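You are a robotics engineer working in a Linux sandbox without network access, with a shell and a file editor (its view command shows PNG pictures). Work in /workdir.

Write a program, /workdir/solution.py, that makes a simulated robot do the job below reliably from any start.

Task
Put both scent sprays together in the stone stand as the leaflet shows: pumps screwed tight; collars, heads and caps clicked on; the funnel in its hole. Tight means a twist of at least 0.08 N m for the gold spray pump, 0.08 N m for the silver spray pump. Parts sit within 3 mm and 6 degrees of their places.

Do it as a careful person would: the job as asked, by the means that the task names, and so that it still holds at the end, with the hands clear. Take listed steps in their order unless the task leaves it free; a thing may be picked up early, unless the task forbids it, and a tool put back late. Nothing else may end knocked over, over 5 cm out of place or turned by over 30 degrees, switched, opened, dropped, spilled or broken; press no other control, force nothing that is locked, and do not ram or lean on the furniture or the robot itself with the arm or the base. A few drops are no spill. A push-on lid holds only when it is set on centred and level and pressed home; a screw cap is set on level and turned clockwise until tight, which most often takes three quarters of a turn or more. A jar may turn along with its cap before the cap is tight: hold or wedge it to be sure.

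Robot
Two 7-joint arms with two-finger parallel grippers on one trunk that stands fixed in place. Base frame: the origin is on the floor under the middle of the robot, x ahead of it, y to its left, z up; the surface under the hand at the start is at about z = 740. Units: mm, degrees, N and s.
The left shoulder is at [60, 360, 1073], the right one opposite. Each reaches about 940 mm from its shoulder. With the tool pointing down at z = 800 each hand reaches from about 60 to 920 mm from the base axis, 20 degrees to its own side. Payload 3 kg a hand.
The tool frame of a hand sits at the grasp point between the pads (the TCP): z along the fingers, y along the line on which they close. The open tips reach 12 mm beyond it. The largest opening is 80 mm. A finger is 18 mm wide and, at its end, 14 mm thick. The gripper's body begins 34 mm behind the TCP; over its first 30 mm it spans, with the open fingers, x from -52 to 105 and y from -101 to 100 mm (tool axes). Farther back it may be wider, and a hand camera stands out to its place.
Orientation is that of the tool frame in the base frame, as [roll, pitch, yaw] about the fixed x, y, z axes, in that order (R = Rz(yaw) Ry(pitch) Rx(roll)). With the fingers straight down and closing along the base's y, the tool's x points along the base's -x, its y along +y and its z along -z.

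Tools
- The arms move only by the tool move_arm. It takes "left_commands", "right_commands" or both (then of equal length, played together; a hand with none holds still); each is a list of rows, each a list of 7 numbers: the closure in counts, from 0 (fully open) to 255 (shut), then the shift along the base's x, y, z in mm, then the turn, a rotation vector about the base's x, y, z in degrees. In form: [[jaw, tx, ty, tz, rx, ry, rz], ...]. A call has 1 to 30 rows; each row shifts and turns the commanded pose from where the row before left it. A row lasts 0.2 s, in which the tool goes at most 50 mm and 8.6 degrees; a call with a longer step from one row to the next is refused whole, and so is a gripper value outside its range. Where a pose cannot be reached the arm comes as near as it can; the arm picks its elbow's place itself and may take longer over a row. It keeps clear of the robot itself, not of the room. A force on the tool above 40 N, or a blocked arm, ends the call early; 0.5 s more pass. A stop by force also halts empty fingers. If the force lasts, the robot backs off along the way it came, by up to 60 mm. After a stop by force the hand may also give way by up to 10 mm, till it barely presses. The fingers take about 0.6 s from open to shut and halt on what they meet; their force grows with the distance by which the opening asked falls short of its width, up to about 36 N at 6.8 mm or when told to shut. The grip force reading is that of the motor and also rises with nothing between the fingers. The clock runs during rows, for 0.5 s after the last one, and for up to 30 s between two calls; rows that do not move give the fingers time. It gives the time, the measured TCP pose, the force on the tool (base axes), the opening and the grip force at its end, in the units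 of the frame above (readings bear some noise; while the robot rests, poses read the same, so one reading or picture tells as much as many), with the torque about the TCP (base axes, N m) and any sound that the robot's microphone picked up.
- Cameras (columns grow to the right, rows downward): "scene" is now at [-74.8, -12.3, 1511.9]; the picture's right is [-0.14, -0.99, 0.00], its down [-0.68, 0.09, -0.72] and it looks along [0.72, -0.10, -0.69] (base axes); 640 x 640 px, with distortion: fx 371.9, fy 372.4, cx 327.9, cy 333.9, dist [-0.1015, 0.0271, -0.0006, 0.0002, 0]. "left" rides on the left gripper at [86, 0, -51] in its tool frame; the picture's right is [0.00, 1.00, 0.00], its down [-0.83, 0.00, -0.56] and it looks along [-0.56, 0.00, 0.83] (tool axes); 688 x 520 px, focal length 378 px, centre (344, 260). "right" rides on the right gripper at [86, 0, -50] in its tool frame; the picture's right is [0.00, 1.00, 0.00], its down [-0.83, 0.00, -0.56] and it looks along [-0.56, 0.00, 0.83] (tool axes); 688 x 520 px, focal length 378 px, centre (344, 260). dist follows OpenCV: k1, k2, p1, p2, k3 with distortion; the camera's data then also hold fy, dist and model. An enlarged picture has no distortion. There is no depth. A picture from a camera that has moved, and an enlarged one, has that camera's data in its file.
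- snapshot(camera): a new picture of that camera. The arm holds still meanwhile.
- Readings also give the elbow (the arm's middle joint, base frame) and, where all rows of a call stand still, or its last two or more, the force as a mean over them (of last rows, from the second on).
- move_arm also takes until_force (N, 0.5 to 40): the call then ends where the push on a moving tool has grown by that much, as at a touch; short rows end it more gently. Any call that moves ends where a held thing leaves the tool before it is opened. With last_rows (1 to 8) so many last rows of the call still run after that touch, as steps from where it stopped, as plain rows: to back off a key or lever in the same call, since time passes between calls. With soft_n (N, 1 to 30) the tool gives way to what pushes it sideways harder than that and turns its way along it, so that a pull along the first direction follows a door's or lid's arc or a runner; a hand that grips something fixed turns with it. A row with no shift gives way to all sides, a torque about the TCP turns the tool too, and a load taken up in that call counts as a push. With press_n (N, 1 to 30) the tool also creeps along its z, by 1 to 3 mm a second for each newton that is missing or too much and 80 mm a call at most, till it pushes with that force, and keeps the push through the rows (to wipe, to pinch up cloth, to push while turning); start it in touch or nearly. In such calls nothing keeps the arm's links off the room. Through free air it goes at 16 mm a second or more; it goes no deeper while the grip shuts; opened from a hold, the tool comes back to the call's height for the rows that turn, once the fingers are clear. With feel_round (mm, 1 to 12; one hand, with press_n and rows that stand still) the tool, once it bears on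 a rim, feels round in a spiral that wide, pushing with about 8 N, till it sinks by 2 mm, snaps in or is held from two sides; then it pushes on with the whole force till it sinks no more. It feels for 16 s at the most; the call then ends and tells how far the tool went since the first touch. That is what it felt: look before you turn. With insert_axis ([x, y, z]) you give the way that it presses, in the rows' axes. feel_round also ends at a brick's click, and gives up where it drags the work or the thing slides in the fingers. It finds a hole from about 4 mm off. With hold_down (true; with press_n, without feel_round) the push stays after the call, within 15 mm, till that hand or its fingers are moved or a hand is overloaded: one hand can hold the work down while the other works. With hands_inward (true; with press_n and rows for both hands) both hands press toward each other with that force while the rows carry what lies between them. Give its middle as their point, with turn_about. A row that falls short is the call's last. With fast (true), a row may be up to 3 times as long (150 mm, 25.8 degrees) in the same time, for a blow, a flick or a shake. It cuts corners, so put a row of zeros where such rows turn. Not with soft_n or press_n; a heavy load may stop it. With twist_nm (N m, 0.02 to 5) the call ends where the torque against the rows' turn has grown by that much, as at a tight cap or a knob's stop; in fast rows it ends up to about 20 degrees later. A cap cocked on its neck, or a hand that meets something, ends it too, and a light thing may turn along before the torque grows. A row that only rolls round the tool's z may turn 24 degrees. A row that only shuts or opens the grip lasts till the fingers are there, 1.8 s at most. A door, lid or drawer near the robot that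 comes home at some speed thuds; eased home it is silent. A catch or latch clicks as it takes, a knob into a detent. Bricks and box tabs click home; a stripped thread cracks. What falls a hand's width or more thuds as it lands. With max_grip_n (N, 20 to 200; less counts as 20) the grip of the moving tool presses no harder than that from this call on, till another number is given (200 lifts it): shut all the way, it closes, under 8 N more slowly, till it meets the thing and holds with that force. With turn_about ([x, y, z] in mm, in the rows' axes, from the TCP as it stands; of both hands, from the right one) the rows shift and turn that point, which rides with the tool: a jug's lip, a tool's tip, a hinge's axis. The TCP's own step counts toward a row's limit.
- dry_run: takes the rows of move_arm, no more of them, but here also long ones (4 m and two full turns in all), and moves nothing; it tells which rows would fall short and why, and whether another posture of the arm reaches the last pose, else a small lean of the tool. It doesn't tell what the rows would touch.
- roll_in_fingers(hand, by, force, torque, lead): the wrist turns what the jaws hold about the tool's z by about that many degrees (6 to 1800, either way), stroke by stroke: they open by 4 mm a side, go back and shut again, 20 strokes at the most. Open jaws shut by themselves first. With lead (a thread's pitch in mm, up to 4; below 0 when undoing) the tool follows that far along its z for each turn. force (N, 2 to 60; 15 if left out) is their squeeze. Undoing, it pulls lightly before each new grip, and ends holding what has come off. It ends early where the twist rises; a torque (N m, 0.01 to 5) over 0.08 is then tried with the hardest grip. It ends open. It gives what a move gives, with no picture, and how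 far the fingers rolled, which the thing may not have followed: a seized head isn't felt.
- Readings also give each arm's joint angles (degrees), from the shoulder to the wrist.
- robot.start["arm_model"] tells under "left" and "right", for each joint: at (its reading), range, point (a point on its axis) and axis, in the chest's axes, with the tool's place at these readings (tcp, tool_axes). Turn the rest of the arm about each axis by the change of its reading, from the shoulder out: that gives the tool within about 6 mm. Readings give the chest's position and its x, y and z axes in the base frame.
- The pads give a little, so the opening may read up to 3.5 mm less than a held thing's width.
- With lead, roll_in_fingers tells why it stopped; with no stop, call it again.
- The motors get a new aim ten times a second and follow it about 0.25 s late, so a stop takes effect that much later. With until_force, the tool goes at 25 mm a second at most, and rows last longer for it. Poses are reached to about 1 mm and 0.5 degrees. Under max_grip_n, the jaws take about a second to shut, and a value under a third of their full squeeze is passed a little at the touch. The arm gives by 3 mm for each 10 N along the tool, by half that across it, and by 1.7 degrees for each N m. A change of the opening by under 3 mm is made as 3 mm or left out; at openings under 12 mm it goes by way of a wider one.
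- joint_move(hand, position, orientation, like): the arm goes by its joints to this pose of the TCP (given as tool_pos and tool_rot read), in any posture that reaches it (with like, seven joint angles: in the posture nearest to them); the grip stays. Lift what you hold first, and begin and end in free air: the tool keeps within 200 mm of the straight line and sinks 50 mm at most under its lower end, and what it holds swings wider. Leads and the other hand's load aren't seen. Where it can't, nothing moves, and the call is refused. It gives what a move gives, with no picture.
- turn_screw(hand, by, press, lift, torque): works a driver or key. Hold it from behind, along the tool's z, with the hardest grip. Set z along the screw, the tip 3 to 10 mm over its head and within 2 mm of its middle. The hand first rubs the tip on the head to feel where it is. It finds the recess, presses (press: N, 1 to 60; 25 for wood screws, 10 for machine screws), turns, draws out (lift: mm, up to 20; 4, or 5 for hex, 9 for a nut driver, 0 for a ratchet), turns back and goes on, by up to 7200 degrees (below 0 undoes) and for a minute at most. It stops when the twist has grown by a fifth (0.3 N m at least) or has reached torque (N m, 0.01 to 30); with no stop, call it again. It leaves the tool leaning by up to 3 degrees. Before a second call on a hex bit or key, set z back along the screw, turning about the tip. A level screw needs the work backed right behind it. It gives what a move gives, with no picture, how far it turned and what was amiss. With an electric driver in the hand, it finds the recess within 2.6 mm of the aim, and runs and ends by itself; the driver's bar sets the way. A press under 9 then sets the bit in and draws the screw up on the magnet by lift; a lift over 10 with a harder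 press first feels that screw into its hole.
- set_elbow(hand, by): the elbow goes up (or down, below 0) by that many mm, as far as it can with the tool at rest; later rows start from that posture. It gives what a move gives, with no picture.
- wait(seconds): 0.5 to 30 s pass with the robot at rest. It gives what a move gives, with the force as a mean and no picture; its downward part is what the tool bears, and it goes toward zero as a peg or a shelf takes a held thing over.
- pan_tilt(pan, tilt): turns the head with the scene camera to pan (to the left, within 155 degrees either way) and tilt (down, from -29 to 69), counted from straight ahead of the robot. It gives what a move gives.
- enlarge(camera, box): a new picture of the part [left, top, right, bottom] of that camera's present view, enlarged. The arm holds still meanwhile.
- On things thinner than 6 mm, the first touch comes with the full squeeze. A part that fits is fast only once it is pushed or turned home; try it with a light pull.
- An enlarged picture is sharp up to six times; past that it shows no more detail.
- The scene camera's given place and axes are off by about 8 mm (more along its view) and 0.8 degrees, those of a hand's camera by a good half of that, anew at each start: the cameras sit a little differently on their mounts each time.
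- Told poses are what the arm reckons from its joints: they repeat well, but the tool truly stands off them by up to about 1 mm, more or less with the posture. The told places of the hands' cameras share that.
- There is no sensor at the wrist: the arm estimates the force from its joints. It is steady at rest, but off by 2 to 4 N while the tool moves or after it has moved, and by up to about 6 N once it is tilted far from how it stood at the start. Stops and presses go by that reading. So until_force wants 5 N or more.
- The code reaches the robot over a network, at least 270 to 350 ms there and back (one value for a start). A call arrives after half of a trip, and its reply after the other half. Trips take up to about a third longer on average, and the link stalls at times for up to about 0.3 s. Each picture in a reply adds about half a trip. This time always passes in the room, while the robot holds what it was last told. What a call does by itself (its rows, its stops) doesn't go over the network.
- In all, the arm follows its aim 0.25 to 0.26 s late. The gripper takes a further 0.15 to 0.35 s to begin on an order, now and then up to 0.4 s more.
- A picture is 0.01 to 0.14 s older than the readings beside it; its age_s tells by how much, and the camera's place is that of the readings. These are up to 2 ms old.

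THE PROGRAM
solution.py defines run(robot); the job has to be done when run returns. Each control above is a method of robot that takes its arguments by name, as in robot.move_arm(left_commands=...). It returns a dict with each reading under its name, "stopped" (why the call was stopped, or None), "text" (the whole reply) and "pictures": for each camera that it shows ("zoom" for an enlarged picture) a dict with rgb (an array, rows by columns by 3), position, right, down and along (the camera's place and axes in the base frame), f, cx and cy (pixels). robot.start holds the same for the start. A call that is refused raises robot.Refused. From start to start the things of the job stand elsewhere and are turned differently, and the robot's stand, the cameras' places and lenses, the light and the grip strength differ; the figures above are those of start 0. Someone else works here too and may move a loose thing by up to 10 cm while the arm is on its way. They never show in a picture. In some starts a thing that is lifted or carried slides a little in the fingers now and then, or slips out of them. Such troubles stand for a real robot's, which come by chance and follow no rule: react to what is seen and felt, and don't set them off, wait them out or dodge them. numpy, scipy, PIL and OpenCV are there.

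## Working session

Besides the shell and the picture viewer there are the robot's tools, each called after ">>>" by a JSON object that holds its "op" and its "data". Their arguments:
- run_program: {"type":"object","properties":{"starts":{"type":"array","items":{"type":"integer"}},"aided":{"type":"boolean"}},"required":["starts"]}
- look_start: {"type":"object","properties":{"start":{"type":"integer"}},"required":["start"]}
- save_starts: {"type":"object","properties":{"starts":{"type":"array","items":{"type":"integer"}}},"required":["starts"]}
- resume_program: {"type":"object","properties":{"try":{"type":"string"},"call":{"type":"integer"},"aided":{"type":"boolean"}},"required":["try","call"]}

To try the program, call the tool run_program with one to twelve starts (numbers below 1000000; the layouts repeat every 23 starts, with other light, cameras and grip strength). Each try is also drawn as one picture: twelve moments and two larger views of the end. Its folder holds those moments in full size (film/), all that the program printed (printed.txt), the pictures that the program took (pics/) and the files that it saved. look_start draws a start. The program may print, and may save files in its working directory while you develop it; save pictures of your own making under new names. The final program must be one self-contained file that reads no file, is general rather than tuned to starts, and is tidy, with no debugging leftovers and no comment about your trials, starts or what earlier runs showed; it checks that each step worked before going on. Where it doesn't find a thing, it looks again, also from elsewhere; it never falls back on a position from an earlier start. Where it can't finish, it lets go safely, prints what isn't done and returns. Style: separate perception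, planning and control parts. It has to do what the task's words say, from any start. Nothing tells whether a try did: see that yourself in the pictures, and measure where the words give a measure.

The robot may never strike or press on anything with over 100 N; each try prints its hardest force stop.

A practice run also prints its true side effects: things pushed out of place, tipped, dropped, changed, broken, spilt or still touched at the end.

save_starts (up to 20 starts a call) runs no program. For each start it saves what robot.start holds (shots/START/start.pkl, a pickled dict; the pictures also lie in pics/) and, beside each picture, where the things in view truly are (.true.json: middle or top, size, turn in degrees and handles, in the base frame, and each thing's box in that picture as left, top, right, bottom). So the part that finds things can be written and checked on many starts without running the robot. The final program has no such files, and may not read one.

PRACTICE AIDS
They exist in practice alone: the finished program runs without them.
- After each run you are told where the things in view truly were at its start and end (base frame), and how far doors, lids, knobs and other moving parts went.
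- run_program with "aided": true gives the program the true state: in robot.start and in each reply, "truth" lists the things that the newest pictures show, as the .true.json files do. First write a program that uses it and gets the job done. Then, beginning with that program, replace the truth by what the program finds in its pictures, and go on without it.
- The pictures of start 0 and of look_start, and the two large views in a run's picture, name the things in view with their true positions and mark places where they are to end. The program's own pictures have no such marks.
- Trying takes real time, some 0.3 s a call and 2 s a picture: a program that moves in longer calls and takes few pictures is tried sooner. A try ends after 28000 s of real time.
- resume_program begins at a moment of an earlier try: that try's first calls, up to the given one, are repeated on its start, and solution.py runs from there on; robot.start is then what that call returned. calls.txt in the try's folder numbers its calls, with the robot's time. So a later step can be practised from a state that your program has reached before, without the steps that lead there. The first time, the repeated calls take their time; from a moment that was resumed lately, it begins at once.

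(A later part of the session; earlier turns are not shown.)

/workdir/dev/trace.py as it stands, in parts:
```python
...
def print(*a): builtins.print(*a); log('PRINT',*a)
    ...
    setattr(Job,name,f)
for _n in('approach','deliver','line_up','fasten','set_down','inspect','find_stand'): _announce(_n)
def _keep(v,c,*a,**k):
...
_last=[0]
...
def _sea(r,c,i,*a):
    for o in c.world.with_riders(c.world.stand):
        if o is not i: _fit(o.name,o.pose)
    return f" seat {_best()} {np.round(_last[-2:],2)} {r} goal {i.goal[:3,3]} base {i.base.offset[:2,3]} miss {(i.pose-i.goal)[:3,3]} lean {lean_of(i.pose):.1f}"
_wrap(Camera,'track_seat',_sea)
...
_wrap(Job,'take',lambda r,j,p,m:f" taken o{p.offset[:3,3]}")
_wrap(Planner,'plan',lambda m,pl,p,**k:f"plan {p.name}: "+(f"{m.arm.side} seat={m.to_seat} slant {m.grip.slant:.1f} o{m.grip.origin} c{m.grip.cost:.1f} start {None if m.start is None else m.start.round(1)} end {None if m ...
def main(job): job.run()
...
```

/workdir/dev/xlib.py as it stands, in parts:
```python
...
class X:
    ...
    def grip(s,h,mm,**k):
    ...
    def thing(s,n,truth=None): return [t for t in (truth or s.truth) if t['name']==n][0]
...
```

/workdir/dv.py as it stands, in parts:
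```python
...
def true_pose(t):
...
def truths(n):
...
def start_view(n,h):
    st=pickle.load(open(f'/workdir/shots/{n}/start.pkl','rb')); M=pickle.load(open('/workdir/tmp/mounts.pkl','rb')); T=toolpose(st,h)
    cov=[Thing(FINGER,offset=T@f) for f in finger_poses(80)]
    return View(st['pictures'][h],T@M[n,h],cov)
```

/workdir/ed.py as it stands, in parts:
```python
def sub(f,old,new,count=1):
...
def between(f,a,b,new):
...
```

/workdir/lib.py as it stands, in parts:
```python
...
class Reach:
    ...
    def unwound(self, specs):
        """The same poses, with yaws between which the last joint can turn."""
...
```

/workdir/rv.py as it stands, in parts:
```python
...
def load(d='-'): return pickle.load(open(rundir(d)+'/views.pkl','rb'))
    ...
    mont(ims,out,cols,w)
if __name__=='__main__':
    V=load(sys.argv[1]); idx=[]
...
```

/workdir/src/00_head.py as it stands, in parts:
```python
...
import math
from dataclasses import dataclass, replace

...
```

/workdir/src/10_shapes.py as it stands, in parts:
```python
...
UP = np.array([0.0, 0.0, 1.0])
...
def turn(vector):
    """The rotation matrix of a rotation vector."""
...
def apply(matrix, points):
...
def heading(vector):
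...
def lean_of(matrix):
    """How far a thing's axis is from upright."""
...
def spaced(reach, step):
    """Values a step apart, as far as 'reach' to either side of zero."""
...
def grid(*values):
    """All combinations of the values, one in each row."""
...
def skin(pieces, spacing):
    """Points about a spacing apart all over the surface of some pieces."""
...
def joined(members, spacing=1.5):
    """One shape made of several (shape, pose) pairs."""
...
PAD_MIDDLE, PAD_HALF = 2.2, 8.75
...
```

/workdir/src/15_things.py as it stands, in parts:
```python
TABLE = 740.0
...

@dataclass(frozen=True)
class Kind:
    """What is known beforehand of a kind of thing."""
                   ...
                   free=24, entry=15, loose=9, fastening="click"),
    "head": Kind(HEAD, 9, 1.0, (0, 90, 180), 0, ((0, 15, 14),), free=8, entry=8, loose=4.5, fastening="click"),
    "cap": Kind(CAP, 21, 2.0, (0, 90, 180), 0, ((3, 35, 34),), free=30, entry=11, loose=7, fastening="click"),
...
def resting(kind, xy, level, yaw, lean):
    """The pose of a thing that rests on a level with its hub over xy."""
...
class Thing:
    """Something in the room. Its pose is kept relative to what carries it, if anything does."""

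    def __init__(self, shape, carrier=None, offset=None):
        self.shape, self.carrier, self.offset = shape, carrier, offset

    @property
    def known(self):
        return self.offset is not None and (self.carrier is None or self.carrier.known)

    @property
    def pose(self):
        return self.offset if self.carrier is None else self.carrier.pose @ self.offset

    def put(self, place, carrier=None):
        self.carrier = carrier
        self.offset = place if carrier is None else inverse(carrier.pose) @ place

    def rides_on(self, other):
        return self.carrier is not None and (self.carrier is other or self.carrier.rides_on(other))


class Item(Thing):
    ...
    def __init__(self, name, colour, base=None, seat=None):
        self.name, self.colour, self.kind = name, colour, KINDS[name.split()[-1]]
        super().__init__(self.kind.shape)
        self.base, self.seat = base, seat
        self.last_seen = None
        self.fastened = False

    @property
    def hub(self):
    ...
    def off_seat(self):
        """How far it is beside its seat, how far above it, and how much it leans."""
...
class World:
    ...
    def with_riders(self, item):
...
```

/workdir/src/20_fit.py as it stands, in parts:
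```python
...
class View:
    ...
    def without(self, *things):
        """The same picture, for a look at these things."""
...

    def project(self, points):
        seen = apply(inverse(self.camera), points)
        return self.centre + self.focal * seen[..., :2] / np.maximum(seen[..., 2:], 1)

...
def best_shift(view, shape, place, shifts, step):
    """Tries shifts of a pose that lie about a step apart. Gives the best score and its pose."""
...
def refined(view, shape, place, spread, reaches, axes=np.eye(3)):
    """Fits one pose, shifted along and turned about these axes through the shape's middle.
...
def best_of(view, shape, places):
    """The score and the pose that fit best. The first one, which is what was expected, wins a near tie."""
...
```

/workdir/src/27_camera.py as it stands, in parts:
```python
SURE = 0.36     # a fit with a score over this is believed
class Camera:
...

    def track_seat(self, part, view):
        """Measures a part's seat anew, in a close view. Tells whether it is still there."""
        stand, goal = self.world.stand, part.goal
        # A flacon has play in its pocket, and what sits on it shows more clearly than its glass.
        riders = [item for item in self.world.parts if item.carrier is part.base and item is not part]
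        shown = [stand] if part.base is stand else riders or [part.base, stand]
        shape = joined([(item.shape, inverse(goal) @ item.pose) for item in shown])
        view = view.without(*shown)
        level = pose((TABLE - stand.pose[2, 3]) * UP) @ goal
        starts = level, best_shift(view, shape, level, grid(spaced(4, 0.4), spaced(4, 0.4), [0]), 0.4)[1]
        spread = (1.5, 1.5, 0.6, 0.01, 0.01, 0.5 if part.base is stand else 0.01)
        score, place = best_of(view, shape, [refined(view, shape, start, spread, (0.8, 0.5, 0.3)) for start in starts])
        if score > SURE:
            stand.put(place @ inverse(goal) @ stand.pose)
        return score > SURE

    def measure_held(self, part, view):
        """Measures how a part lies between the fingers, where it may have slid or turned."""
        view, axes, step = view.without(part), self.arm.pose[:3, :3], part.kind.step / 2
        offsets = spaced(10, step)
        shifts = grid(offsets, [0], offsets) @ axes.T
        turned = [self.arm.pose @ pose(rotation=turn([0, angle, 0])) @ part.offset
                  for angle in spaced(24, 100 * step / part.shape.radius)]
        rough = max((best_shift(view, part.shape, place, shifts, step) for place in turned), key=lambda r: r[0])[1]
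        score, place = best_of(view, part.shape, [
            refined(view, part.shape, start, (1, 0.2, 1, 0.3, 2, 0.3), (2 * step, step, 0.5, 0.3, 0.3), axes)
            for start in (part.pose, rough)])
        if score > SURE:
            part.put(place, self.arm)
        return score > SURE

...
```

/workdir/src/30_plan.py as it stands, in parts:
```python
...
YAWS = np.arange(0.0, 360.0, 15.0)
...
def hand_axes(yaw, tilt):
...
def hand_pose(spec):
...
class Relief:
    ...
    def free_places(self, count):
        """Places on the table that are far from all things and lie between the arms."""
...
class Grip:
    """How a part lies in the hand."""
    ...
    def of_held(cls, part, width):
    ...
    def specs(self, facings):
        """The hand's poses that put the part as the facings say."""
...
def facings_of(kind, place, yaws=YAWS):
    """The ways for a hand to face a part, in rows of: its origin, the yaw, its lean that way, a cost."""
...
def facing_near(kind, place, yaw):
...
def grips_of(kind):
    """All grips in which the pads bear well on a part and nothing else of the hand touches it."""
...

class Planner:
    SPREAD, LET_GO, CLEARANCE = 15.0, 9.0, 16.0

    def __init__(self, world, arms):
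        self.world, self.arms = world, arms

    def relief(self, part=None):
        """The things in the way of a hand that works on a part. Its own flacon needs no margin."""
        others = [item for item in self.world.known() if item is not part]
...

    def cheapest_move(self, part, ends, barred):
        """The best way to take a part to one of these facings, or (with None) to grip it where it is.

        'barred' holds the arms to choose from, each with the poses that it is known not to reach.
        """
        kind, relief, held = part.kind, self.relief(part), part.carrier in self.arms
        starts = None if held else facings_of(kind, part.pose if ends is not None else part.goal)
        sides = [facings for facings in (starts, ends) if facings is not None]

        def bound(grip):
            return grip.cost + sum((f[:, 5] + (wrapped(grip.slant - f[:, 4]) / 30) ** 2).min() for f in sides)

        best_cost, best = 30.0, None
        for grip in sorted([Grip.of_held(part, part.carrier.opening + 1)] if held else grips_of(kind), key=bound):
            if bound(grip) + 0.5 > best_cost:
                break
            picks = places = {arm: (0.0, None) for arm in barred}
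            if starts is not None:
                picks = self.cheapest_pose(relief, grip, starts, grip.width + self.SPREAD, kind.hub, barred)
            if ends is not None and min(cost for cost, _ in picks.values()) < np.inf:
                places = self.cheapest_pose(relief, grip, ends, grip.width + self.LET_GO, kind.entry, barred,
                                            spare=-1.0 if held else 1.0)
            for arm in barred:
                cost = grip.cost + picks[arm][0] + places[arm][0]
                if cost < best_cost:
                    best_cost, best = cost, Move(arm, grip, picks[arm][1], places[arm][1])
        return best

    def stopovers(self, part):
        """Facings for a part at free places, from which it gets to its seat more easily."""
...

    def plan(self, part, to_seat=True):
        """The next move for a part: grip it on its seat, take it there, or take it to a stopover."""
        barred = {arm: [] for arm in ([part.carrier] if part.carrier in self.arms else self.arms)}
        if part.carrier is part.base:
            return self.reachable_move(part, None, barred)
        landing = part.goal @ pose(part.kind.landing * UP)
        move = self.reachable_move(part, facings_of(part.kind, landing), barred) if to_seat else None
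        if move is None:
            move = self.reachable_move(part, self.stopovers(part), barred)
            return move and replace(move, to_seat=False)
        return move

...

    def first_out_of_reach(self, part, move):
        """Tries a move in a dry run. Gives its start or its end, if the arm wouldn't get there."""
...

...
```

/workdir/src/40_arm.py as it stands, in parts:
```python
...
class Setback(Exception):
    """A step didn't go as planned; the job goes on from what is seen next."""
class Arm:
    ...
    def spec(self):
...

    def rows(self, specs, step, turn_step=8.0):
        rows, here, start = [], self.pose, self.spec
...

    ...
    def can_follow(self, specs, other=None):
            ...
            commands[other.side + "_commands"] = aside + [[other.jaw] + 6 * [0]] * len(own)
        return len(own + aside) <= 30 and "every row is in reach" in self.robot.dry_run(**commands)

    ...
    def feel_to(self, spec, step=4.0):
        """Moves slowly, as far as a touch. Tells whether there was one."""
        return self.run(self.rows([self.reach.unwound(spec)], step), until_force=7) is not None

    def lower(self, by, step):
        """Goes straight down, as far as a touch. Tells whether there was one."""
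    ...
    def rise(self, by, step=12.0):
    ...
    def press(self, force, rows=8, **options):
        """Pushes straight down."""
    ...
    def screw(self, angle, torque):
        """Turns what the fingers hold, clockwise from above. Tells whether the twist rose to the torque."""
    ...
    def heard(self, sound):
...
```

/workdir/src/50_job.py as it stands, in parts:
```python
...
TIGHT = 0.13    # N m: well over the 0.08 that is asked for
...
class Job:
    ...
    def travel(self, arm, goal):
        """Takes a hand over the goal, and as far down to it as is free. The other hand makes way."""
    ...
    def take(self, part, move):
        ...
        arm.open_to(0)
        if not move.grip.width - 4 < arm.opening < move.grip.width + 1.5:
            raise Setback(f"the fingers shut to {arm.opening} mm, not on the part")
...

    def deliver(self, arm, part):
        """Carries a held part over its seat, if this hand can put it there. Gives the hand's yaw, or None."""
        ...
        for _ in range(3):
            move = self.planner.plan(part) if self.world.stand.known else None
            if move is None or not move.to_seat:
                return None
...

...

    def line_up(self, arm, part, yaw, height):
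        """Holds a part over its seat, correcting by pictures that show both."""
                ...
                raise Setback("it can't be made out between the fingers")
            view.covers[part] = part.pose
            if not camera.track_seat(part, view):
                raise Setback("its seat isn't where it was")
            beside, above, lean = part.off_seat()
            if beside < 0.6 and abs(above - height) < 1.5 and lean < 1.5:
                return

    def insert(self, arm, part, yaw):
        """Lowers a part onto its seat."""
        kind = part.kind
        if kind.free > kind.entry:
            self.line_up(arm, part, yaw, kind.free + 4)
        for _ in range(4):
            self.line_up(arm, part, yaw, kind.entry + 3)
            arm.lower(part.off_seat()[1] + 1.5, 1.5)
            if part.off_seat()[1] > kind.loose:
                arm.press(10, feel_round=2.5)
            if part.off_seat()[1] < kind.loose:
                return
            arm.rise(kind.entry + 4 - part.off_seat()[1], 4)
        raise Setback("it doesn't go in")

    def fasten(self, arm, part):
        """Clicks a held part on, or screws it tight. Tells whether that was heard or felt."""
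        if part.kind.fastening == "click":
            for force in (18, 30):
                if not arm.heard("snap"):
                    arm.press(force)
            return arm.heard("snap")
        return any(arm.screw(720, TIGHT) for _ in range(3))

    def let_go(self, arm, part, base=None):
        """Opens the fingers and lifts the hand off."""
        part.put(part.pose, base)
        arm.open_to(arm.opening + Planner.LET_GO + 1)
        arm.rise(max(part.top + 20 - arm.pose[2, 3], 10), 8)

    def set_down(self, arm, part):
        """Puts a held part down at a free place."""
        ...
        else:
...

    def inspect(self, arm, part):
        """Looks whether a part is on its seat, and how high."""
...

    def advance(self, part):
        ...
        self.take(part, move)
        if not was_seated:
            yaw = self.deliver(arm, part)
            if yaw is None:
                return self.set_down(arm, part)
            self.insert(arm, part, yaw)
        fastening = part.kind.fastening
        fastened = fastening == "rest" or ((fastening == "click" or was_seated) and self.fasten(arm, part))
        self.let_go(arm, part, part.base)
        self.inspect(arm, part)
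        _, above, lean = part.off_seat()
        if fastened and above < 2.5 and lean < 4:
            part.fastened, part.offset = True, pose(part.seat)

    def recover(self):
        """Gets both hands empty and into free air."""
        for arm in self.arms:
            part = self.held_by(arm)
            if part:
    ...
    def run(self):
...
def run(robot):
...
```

```bash
cd /workdir && export OMP_NUM_THREADS=1; grep -A2 "'press_n': 30" runs/019_start0/log.txt | head -8 | cut -c1-170; grep "feel_round" runs/019_start0/log.txt | sed -E 's/.*q\[[^]]*\]//' | cut -c1-330; python3 - <<'E'
from ed import *
between('27_camera.py','    def track_seat(','    def measure_held','''    def track_seat(self, part, view):
        """Measures a part's seat anew, in a close view. Tells whether it is still there."""
        stand = self.world.stand
        group = [item for item in self.world.with_riders(stand) if item is not part]
        # A flacon has play in its pocket, and what sits on it shows more clearly than its glass.
        nearest = [stand] if part.base is stand else [item for item in group if item.carrier is part.base]
        found = False
        for shown, reach in ((group, 4), (nearest or [part.base], 1.2)):
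            goal, offsets, clear = part.goal, spaced(reach, 0.4), view.without(*shown)
            shape = joined([(item.shape, inverse(goal) @ item.pose) for item in shown])
            level = goal if found else pose((TABLE - stand.pose[2, 3]) * UP) @ goal
            spread = (1.5, 1.5, 0.6, 0.01, 0.01, 0.5 if stand in shown else 0.01)
            starts = level, best_shift(clear, shape, level, grid(offsets, offsets, [0]), 0.4)[1]
            score, place = best_of(clear, shape, [refined(clear, shape, start, spread, (0.8, 0.5, 0.3))
                                                  for start in starts])
            if score > SURE:
                stand.put(place @ inverse(goal) @ stand.pose)
                view, found = view.with_moved(*group), True
        return found

''')
sub('20_fit.py','''    def project(self''','''    def with_moved(self, *things):
        """The same picture, now that more is known of where these things are."""
        other = copy.copy(self)
        other.covers = {**self.covers, **{thing: thing.pose for thing in things}}
        return other

    def project(self''')
sub('50_job.py','''            view.covers[part] = part.pose
            if not camera.track_seat(part, view):''','''            if not camera.track_seat(part, view.with_moved(part)):''')
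sub('40_arm.py','''        return self.run(self.rows([self.reach.unwound(spec)], step), until_force=7) is not None''','''        spec = self.reach.unwound(spec)
        if math.dist(spec[:3], self.spec[:3]) < 1.8:    # tiny moves come out about twice as long as asked
            spec[:3] = (spec[:3] + self.spec[:3]) / 2
        return self.run(self.rows([spec], step), until_force=7) is not None''')
between('50_job.py','    def insert(','    def let_go(','''    def insert(self, arm, part, yaw):
        """Lowers a part onto its seat and clicks it on, if it is of that kind."""
        kind = part.kind
        if kind.free > kind.entry:
            self.line_up(arm, part, yaw, kind.free + 4, 1.0)
        for attempt in range(4):
            self.line_up(arm, part, yaw, kind.entry + 3, 0.45)
            arm.lower(part.off_seat()[1] + 1.5, 1.5)
            if part.off_seat()[1] > kind.loose:
                arm.press(8, rows=5)
            if part.off_seat()[1] > (min(kind.loose, 5) if attempt else kind.loose):
                arm.press(10, feel_round=2.5)
            if part.off_seat()[1] < kind.loose and (kind.fastening != "click" or self.click(arm, part)):
                return
            arm.rise(kind.entry + 4 - part.off_seat()[1], 4)
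        raise Setback("it doesn't go in")

    def click(self, arm, part):
        """Presses a held part till it snaps on. Tells whether it is home."""
        for force in (18, 30):
            if not arm.heard("snap"):
                arm.press(force)
        arm.press(2, rows=5)
        part.locked = arm.heard("snap")
        return part.locked or part.off_seat()[1] < 1.5

    def tighten(self, arm, part):
        part.locked = any(arm.screw(720, TIGHT) for _ in range(3))

''')
sub('50_job.py','def line_up(self, arm, part, yaw, height):','def line_up(self, arm, part, yaw, height, tolerance):')
sub('50_job.py','beside < 0.6 and','beside < tolerance and')
between('50_job.py','        if not was_seated:\n            yaw','    def recover(','''        if not was_seated:
            yaw = self.deliver(arm, part)
            if yaw is None:
                return self.set_down(arm, part)
            part.locked = part.kind.fastening == "rest"
            self.insert(arm, part, yaw)
        elif part.kind.fastening == "screw":
            self.tighten(arm, part)
        elif part.kind.fastening == "click":
            part.locked |= self.click(arm, part)
        self.let_go(arm, part, part.base)
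        self.inspect(arm, part)
        _, above, lean = part.off_seat()
        if part.locked and above < 2.8 and lean < 4:
            part.fastened, part.offset = True, pose(part.seat)

''')
sub('15_things.py','''        self.fastened = False
''','''        self.locked = False     # it was heard to snap or felt to be tight, or needs neither
        self.fastened = False   # and was then seen in its place
''')
sub('15_things.py','free=8, entry=8, loose=4.5','free=8, entry=7, loose=8')
sub('dev/trace.py',"'fasten',","'click','tighten',")
sub('dev/trace.py',"{np.round(_last[-2:],2)}","{np.round(_last[-4:],2)}")
sub('dev/trace.py',""" base {i.base.offset[:2,3]}""","")
E
python3 build.py trace.py
```

```text
  [558] move r 8x j255 [0, 0, 0, 0, 0, 0] {'press_n': 30} -> [487.0, 86.5, 840.5] F[-4.2, -1.7, 30.5] w13.0 q[-10, 28, -39]  {'heard': 'snap'}
  [561] move r 1x j182 [0, 0, 0, 0, 0, 0]  -> [487.7, 86.4, 841.0] F[-0.2, 0.3, -2.1] w22.8 q[-10, 28, -39]  
  [562] move r 3x j182 [0.0, 0.0, 21.8, 0.0, 0.0, 0.0]  -> [484.6, 84.0, 845.5] F[1.4, 1.3, -2.5] w22.8 q[-10, 29, -40]  
--
  [621] move l 8x j255 [0, 0, 0, 0, 0, 0] {'press_n': 30} -> [449.1, 139.0, 841.0] F[-1.8, 9.3, 29.2] w13.0 q[-38, 29, -18]  {'heard': 'snap'}
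  [623] move l 1x j182 [0, 0, 0, 0, 0, 0]  -> [449.2, 138.8, 840.2] F[0.4, 1.8, -0.2] w23.0 q[-38, 28, -18]  
  [624] move l 4x j182 [0.0, 0.0, 24.3, 0.0, 0.0, 0.0]  -> [446.3, 139.0, 855.5] F[0.6, 2.1, -0.2] w23.0 q[-33, 29, -22]  
--
 STOP  it sank and bears again, or is held from two sides {'the left tool went since the first touch': [-0.1, 0.1, -13.8], 'heard': 'snap'}
 STOP  it sank and bears again, or is held from two sides {'the left tool went since the first touch': [0.7, 0.5, -7.6], 'heard': 'snap'}
  {'the right tool went since the first touch': [-0.8, -1.1, -1.8]}
  {'the left tool went since the first touch': [-1.5, -1.9, -1.6]}
 STOP  it sank and bears again, or is held from two sides {'the right tool went since the first touch': [0.5, -0.4, -9.5]}
```

>>> {"op": "run_program", "data": {"starts": [0,1], "aided": true}}

```text
start 0: the program ran to its end; ended at 361 s after 142 calls; force stops 0; side effects: none; picture: runs/020_start0/film.png
truly, at the start (base frame, mm): stone stand middle [458.0, 128.0, 753.0], turned 124.0 degrees; pink flacon middle [565.0, -83.0, 777.0], turned -10.0 degrees; blue flacon middle [657.0, 56.0, 777.0], turned -151.0 degrees; little funnel middle [735.0, -325.0, 800.0], turned -90.0 degrees; gold spray pump middle [551.0, -290.0, 751.0], turned 81.0 degrees; gold collar middle [718.0, 211.0, 747.0], turned -94.0 degrees; gold spray head middle [766.0, -63.0, 748.0], turned -113.0 degrees; red flacon cap middle [667.0, -328.0, 758.0], turned 179.0 degrees; silver spray pump middle [474.0, -73.0, 751.0], turned 10.0 degrees; silver collar middle [804.0, 332.0, 747.0], turned -63.0 degrees; silver spray head middle [745.0, 102.0, 748.0], turned 163.0 degrees; blue flacon cap middle [707.0, -141.0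, 758.0], turned 92.0 degrees; scent spray leaflet middle [918.0, -95.0, 873.0], turned -88.0 degrees
truly, at the end (base frame, mm): stone stand middle [457.0, 128.0, 753.0], turned 123.0 degrees; pink flacon middle [485.0, 85.0, 785.0], turned 33.0 degrees; blue flacon middle [447.0, 143.0, 785.0], turned -147.0 degrees; little funnel middle [735.0, -325.0, 800.0], turned -90.0 degrees; gold spray pump middle [485.0, 85.0, 798.0], turned 172.0 degrees; red flacon cap middle [667.0, -328.0, 758.0], turned 179.0 degrees; silver spray pump middle [474.0, -73.0, 751.0], turned 10.0 degrees; silver collar middle [804.0, 332.0, 747.0], turned -63.0 degrees; silver spray head middle [745.0, 102.0, 748.0], turned 163.0 degrees; blue flacon cap middle [707.0, -141.0, 758.0], turned 92.0 degrees
1647, in f
    r=getattr(s.r,name)(**k); s.n+=1
           ~~~~~~~~~~~~^^
Refused: row 1 steps farther than a row can; nothing moved

start 1: the program ran to its end; ended at 314 s after 153 calls; force stops 0; side effects: none; picture: runs/020_start1/film.png
truly, at the start (base frame, mm): stone stand middle [650.0, 65.0, 753.0], turned -95.0 degrees; pink flacon middle [618.0, 256.0, 777.0], turned 24.0 degrees; blue flacon middle [729.0, 230.0, 777.0], turned -123.0 degrees; little funnel middle [735.0, -225.0, 800.0], turned -90.0 degrees; gold spray pump middle [574.0, -85.0, 751.0], turned -47.0 degrees; gold collar middle [737.0, 333.0, 747.0], turned -24.0 degrees; gold spray head middle [572.0, -190.0, 748.0], turned 161.0 degrees; red flacon cap middle [483.0, 71.0, 758.0], turned 81.0 degrees; silver spray pump middle [749.0, -30.0, 751.0], turned 34.0 degrees; silver collar middle [743.0, 130.0, 747.0], turned 63.0 degrees; silver spray head middle [639.0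, -222.0, 748.0], turned 168.0 degrees; blue flacon cap middle [741.0, 70.0, 758.0], turned 80.0 degrees
truly, at the end (base frame, mm): stone stand middle [650.0, 65.0, 753.0], turned -95.0 degrees; pink flacon middle [654.0, 117.0, 785.0], turned -5.0 degrees; blue flacon middle [648.0, 47.0, 785.0], turned 176.0 degrees; little funnel middle [735.0, -225.0, 800.0], turned -90.0 degrees; gold spray pump middle [654.0, 117.0, 798.0], turned -30.0 degrees; gold collar middle [737.0, 333.0, 747.0], turned -24.0 degrees; gold spray head middle [572.0, -190.0, 748.0], turned 161.0 degrees; red flacon cap middle [483.0, 71.0, 758.0], turned 81.0 degrees; silver spray pump middle [749.0, -30.0, 751.0], turned 34.0 degrees; silver collar middle [743.0, 130.0, 747.0], turned 63.0 degrees; silver spray head middle [639.0, -222.0, 748.0], turned 168.0 degrees; blue flacon cap middle [741.0, 70.0, 758.0], turned 80.0 degrees
silver pump: there is no way to take it
silver pump: there is no way to take it
silver pump: there is no way to take it
silver pump: there is no way to take it
silver pump: there is no way to take it
silver pump: there is no way to take it
silver pump: there is no way to take it
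silver pump: there is no way to take it
silver pump: there is no way to take it
silver pump: there is no way to take it
silver pump: there is no way to take it
silver pump: there is no way to take it
silver pump: there is no way to take it
silver pump: there is no way to take it
Not done: silver pump, gold collar, silver collar, gold head, silver head, red cap, blue cap, funnel
```

```bash
cd /workdir && tail -32 runs/020_start0/log.txt | cut -c1-200 | grep -v "^    "| head -24; echo; awk '/approach silver pump/{f=1} f' runs/020_start1/log.txt | head -12 | cut -c1-200; grep recog runs/020_start1/log.txt | head -16 | cut -c1-190
```

```text
  File "solution.py", line 1616, in assemble
  File "solution.py", line 1580, in advance
  File "solution.py", line 1674, in f
  File "solution.py", line 1447, in approach
  File "solution.py", line 1379, in travel
  File "solution.py", line 1393, in fly
  File "solution.py", line 1318, in move
  File "solution.py", line 1289, in run
  File "solution.py", line 1647, in f
Refused: row 1 steps farther than a row can; nothing moved

END real 308 cpu 24 calls 141 views 49

== approach silver pump
plan silver pump: NONE (1.8s)
PRINT silver pump: there is no way to take it
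== approach silver pump
plan silver pump: NONE (1.8s)
PRINT silver pump: there is no way to take it
== approach silver pump
plan silver pump: NONE (1.8s)
PRINT silver pump: there is no way to take it
== approach silver pump
plan silver pump: NONE (1.8s)
PRINT silver pump: there is no way to take it
 recog v3 ['pink flacon', 'red cap'] a2415 -> 0.68 pink flacon [618.3, 257.4, 739.8] lean 0.0 hd 23.4 T[618.0, 256.0] [740.0, 814.0] tilt0 
 recog v4 ['blue flacon', 'blue cap'] a2751 -> 0.71 blue flacon [729.9, 231.8, 739.8] lean 0.0 hd 57.5 T[729.0, 230.0] [740.0, 814.0] tilt0 
 recog v5 ['blue cap'] a1274 -> 0.68 blue cap [742.0, 71.4, 739.9] lean 0.0 hd -3.1 T[741.0, 70.0] [740.0, 777.0] tilt0 
 recog v6 ['gold pump', 'gold collar'] a559 -> 0.68 gold pump [599.5, -111.4, 750.7] lean 90.4 hd 132.7 T[574.0, -85.0] [740.0, 761.0] tilt90 (1.0s)
 recog v7 ['rack', 'gold collar'] a877 -> 0.74 gold collar [737.1, 335.1, 739.9] lean 0.0 hd 0.1 T[737.0, 333.0] [740.0, 755.0] tilt0 
 recog v8 ['stone stand'] a15133 -> 0.74 stone stand [650.6, 66.1, 739.6] lean 0.0 hd -94.6 T[650.0, 65.0] [740.0, 766.0] tilt0 
 recog v9 ['silver pump', 'silver collar', 'funnel'] a573 -> 0.59 silver collar [743.9, 131.2, 740.0] lean 0.0 hd 0.1 T[743.0, 130.0] [740.0, 755.0] tilt0 (1.5s)
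 recog v10 ['silver pump', 'silver head', 'funnel'] a399 -> 0.55 silver pump [780.4, -8.5, 750.5] lean 90.1 hd -146.2 T[749.0, -30.0] [740.0, 761.0] tilt90 (1.4s)
 recog v12 ['rack'] a12212 -> 0.73 rack [738.9, -169.6, 740.9] lean 0.0 hd 89.9  
 recog v13 ['gold head'] a232 -> 0.74 gold head [574.3, -190.0, 739.9] lean 0.0 hd 2.2 T[572.0, -190.0] [740.0, 756.0] tilt0 
 recog v14 ['funnel'] a787 -> 0.72 funnel [738.5, -225.0, 782.6] lean 0.0 hd 0.2 T[735.0, -225.0] [782.0, 818.0] tilt0 
 recog v15 ['silver head'] a139 -> 0.60 silver head [642.4, -222.5, 740.1] lean 0.0 hd -0.2 T[639.0, -222.0] [740.0, 756.0] tilt0 
 recog v17 ['red cap'] a1288 -> 0.72 red cap [483.6, 71.6, 740.0] lean 0.0 hd -0.1 T[483.0, 71.0] [740.0, 777.0] tilt0 
 recog v19 ['pink flacon'] a3359 -> 0.69 pink flacon [618.6, 255.4, 739.8] lean 0.0 hd 23.6 T[618.0, 256.0] [740.0, 814.0] tilt0 
 recog v28 ['blue flacon'] a3183 -> 0.72 blue flacon [729.7, 229.8, 739.7] lean 0.0 hd 57.4 T[729.0, 230.0] [740.0, 814.0] tilt0 
 recog v38 ['gold pump'] a352 -> 0.67 gold pump [598.1, -110.2, 750.4] lean 89.9 hd 132.6 T[574.0, -85.0] [740.0, 761.0] tilt90 (1.2s)
```

View /workdir/runs/020_start1/film.png

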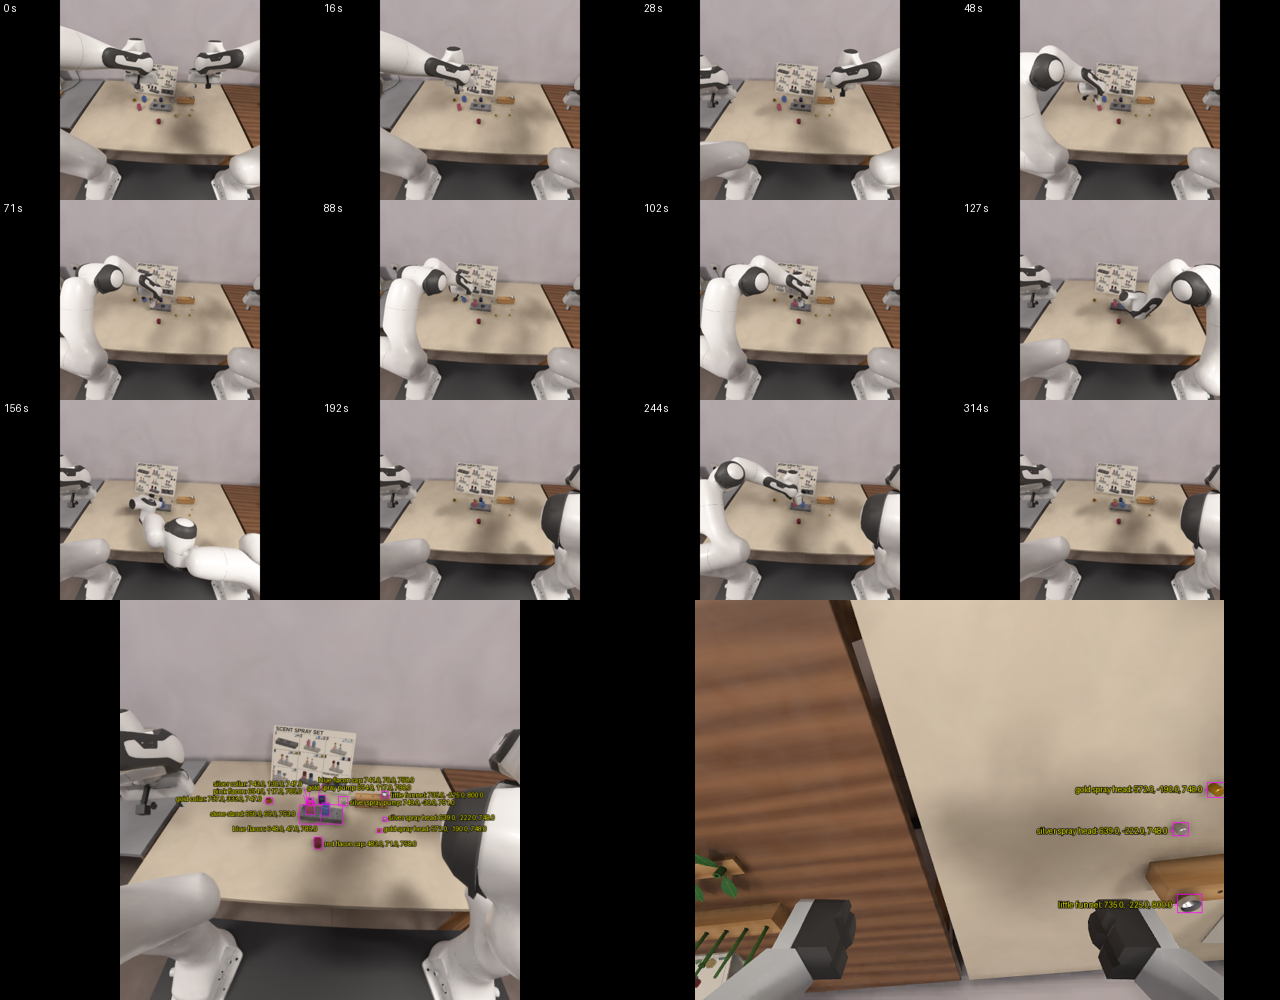

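```bash
cd /workdir && export OMP_NUM_THREADS=1; python3 - <<'E'
from ed import *
sub('40_arm.py','turn_step=8.0','turn_step=7.0')
between('30_plan.py','@dataclass\nclass Move','class Planner','''def pinches_of(part):
    """Rough grips round a part's hub and the facings for them, for where no proper grip has room."""
    width = 1.4 * part.kind.zones[0][2]
    grips = [Grip(PAD_MIDDLE * UP - lift * UP @ hand_axes(0, tilt), tilt, width, lift / 3)
             for tilt in spaced(45, 15) for lift in (0, 2.5, 5)]
    surface = apply(part.pose, skin(part.shape.pieces, 2)) - part.hub
    facings = []
    for yaw in YAWS:
        points = surface @ turn([0, 0, yaw])
        across = 2 * np.abs(points[np.abs(points[:, 0]) < PAD_HALF + 1, 1]).max()
        facings += [[*part.hub, yaw, 0, 8 * across / width - 5]] * int(across < width)
    return grips, np.reshape(facings, (-1, 6))


@dataclass
class Move:
    """One way to take a part somewhere. 'start' is None if it is held already, 'end' if it stays."""
    arm: object
    grip: Grip
    start: np.ndarray
    end: np.ndarray
    aim: str    # "seat", "stopover", or "away" in a rough grip

    def grip_pose(self, part):
        """The hand's pose for this grip, with the part where it was last seen."""
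        if self.aim == "away":
            return self.grip.specs(np.array([[*part.hub, self.start[3], 0, 0]]))[0]
        return self.grip.specs(facing_near(part.kind, part.pose, self.start[3]))[0]


''')
sub('50_job.py','aim_at','grip_pose',0)
between('30_plan.py','    def cheapest_move(','        sides = ','''    def cheapest_move(self, part, aim, grips, starts, ends, barred):
        """The best of these grips, from one of the first facings to one of the second.

        'barred' holds the arms to choose from, each with the poses that it is known not to reach.
        """
        kind, relief = part.kind, self.relief(part)
''')
sub('30_plan.py','sorted([Grip.of_held(part, part.carrier.opening + 1)] if held else grips_of(kind), key=bound)','sorted(grips, key=bound)')
sub('30_plan.py','spare=-1.0 if held else 1.0','spare=-1.0 if starts is None else 1.0')
sub('30_plan.py','places[arm][1])','places[arm][1], aim)')
between('30_plan.py','    def plan(','    def first_out','''    def options(self, part):
        """What may be done with a part, best first: the aim, the grips, and the facings to start and end with."""
        kind, held = part.kind, part.carrier in self.arms
        grips = [Grip.of_held(part, part.carrier.opening + 1)] if held else grips_of(kind)
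        starts = None if held else facings_of(kind, part.pose)
        if part.carrier is part.base:
            yield "seat", grips, starts, None
            return
        yield "seat", grips, starts, facings_of(kind, part.goal @ pose(kind.landing * UP))
        yield "stopover", grips, starts, self.stopovers(part)
        if not held:
            height = part.hub[2] - part.bottom + TABLE
            ends = [[*place, height, yaw, 0, 0] for place in self.relief(part).free_places(4) for yaw in YAWS]
            yield "away", *pinches_of(part), np.array(ends)

    def plan(self, part, aims=("seat", "stopover", "away")):
        """The next move for a part, or None."""
        barred = {arm: [] for arm in ([part.carrier] if part.carrier in self.arms else self.arms)}
        for aim, grips, starts, ends in self.options(part):
            possible = aim in aims and all(facings is None or len(facings) for facings in (starts, ends))
            for _ in range(25 * possible):
                move = self.cheapest_move(part, aim, grips, starts, ends, barred)
                if move is None:
                    break
                out_of_reach = self.first_out_of_reach(part, move)
                if out_of_reach is None:
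                    return move
                barred[move.arm].append(out_of_reach)
        return None

''')
sub('00_head.py','import dataclass, replace','import dataclass')
sub('15_things.py','''    @property
    def goal(self):''','''    @property
    def bottom(self):
        return apply(self.pose, self.shape.corners)[:, 2].min()

    @property
    def goal(self):''')
sub('50_job.py','''            move = self.planner.plan(part) if self.world.stand.known else None
            if move is None or not move.to_seat:''','''            move = self.planner.plan(part, ["seat"]) if self.world.stand.known else None
            if move is None:''')
between('50_job.py','    def set_down(','    def inspect','''    def set_down(self, arm, part, spec=None):
        """Puts a held part down at a free place."""
        if spec is None:
            move = self.planner.plan(part, ["stopover"]) if self.world.stand.known else None
            places = self.planner.relief(part).free_places(1) or [part.hub[:2]]
            spec = move.end if move else arm.spec + (*(places[0] - part.hub[:2]), 0, 0, 0)
        self.travel(arm, spec)
        arm.lower(part.bottom - TABLE + 1.5, 3)
        self.let_go(arm, part)

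''')
sub('50_job.py','''        if not was_seated:
            yaw''','''        if move.aim != "seat":
            return self.set_down(arm, part, move.end)
        if not was_seated:
            yaw''')
sub('50_job.py','if not move.grip.width - 4 < arm.opening','if not (0.6 * move.grip.width if move.aim == "away" else move.grip.width - 4) < arm.opening')
sub('dev/trace.py',"seat={m.to_seat}","{m.aim}")
sub('dev/trace.py',"lambda m,pl,p,**k:","lambda m,pl,p,*a,**k:")
E
python3 build.py trace.py
cat > tmp/pl.py <<'E'
import sys,time; sys.path.insert(0,'/workdir')
from dv import *
NM={'gold spray pump':'gold pump','silver spray pump':'silver pump','gold spray head':'gold head','silver spray head':'silver head','red flacon cap':'red cap','blue flacon cap':'blue cap','little funnel':'funnel','scent spray leaflet':'leaflet'}
class R:
    def __init__(s,n): s.start=pickle.load(open(f'/workdir/shots/{n}/start.pkl','rb'))
    def dry_run(s,**k): return {'every row is in reach':1}
def setup(n):
    j=Job(R(n)); W=j.world; by={i.name:i for i in W.items}
    for name,t in truths(n).items(): by[NM.get(name,name)].put(true_pose(t))
    if not W.leaflet.known: W.leaflet.put(pose((930,0,740)))
    f=by['funnel'].pose; W.rack.put(pose((f[0,3],f[1,3]+55,740),turn([0,0,90])))
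    return j,W,by
def play(j,p):
    out=[]
    for k in range(5):
        m=j.planner.plan(p)
        if m is None: out.append('NONE'); break
        out.append(f"{m.arm.side[0]}{'' if m.aim=='seat' else ':'+m.aim}({m.start[4]:.0f},{m.end[4]:.0f})")
        if m.aim=='seat': break
        P=hand_pose(m.end)@inverse(hand_pose(m.start))@p.pose
        lean=min(p.kind.leans,key=lambda l:abs(l-lean_of(P))); hub=apply(P,(0,0,p.kind.hub))
        p.put(resting(p.kind,hub[:2],TABLE,heading(P[:3,2]) if 20<lean<160 else heading(P[:3,0]),90 if lean==80 else lean))
    return '>'.join(out)
if __name__=='__main__':
  for n in map(int,sys.argv[1:]):
    j,W,by=setup(n); t=time.time(); out=[]
    if not all(i.known for i in W.items): print(n,'missing',[i.name for i in W.items if not i.known]); continue
    for p in W.parts:
        out.append(play(j,p)); p.put(p.goal,p.base)
        if 'pump' in p.name:
            m=j.planner.plan(p); out[-1]+='+'+(f"{m.arm.side[0]}{m.start[4]:.0f}" if m else 'NONE')
    print(n,' '.join(out),f'{time.time()-t:.0f}s',flush=True)
E
(python3 tmp/pl.py 0 1 2 3 4 5 6 7 8 9 > tmp/a.txt 2>&1 & python3 tmp/pl.py 10 11 12 13 14 15 16 17 18 19 > tmp/b.txt 2>&1; wait); cat tmp/a.txt tmp/b.txt
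```

```text
0 r(8,8) l(0,0) r(30,-60)+l0 l(-30,60)+l0 l(0,0) l(8,8) r(15,15) l(0,0) r(0,0) r(0,0) r(-8,-8) 5s
1 l(8,8) l(8,8) r(-30,60)+l0 r:away(0,0)>l(-38,52)+l0 l(8,8) l(8,8) l(15,15) r(0,0) l(0,0) l(0,0) r(30,30) 6s
2 l(0,0) l(8,8) r(-38,52)+r0 l:stopover(15,15)>l(-38,52)+r0 l(0,0) l(0,0) l(0,0) l(0,0) r(8,8) r(0,0) r(-8,-8) 6s
3 l(-8,-8) l(8,8) l(-38,52)+r0 l(-38,52)+l0 l(8,8) l(-8,-8) l(0,0) r(15,15) r(-8,-8) r(0,0) r(-8,-8) 3s
4 l(-8,-8) l(-8,-8) r(-30,60)+l-8 l:stopover(15,25)>l(-45,45)+l-8 l(0,0) l(8,8) l(0,0) r(0,0) r(0,0) r(8,8) r(-8,-8) 7s
5 l(8,8) l(-8,-8) l(-38,52)+r0 r:away(0,0)>l(-38,52)+r0 l(0,0) l(0,0) l(0,0) l(0,0) r(0,0) r(0,0) r(-15,-15) 4s
6 l(15,15) l(8,8) l:stopover(0,0)>l(-38,52)+l0 l(30,-60)+l8 l(0,0) l(8,8) l(0,0) l(0,0) l(8,8) l(15,15) r(-22,-22) 7s
7 l(-8,-8) l(0,0) r(-30,60)+l0 l(-38,52)+l0 l(8,8) l(0,0) r(8,8) l(-8,-8) r(0,0) r(8,8) r(-22,-22) 3s
8 l(15,15) l(8,8) l(-38,52)+l15 r(-38,52)+l0 l(-8,-8) l(8,8) l(15,15) l(0,0) r(-15,-15) r(15,15) r(15,15) 6s
9 l(8,8) l(8,8) r:stopover(-30,-15)>l(-38,52)+l0 r:stopover(0,0)>l(-38,52)+l0 l(8,8) l(0,0) l(0,0) l(0,0) l(15,15) r(22,22) r:stopover(30,-37)>l(-37,30) 11s
10 l(8,8) l(-8,-8) l(-30,60)+l0 r(-45,45)+l0 l(8,8) l(0,0) l(8,8) l(0,0) r(15,15) l(8,8) l(30,30) 6s
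11 l(15,15) l(8,8) NONE+l0 l(-30,60)+l8 l(8,8) l(8,8) l(0,0) l(0,0) l(15,15) r(15,15) r(15,15) 6s
12 l(15,15) l(22,22) l(30,-60)+r0 r:away(0,0)>l(-45,45)+r8 l(8,8) l(8,8) l(0,0) r(0,0) r(0,0) NONE r(-8,-8) 7s
13 l(22,22) l(-8,-8) r(30,-60)+l15 r(-30,60)+r8 l(8,8) l(8,8) l(15,15) l(15,15) l(15,15) r(8,8) r(15,15) 5s
14 l(8,8) l(22,22) l:away(15,15)>r(-45,45)+l0 r:stopover(8,-2)>l(-45,45)+l0 l(0,0) l(-8,-8) l(0,0) r(0,0) l(0,0) r(15,15) r(-15,-15) 9s
15 l(8,8) l(15,15) l:stopover(0,10)>l(-45,45)+l8 l:stopover(0,10)>l(-38,52)+l8 l(-8,-8) l(8,8) l(22,22) l(0,0) l(8,8) l(0,0) l(30,30) 8s
16 l(15,15) l(8,8) l(-38,52)+r22 r(30,-60)+r8 l(15,15) l(-8,-8) l(15,15) r(0,0) r(8,8) r(8,8) r(-15,-15) 5s
17 l(8,8) l(8,8) l(-45,45)+l8 l(-30,60)+l8 l(8,8) l(15,15) l(0,0) l(15,15) l(15,15) l(15,15) l(45,45) 6s
18 l(8,8) l(8,8) r(-30,60)+r8 NONE+l0 l(8,8) l(0,0) r(0,0) l(0,0) r(8,8) r(15,15) r(-15,-15) 5s
19 r(8,8) l(0,0) l(30,-60)+l0 r:stopover(8,18)>r(-45,45)+l-8 l(0,0) l(8,8) r(0,0) l(0,0) l(8,8) r(0,0) r(-8,-8) 4s
```

```bash
cd /workdir && ls && wc -l src/*.py
```

```text
build.py
dev
dv.py
ed.py
lg.sh
lib.py
mk.sh
mont.py
pics
runs
rv.py
shots
show.py
solution.py
src
start0
tmp
   25 src/00_head.py
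  236 src/10_shapes.py
  136 src/15_things.py
  229 src/20_fit.py
  116 src/25_find.py
  150 src/27_camera.py
  374 src/30_plan.py
  118 src/40_arm.py
  278 src/50_job.py
 1662 total
```

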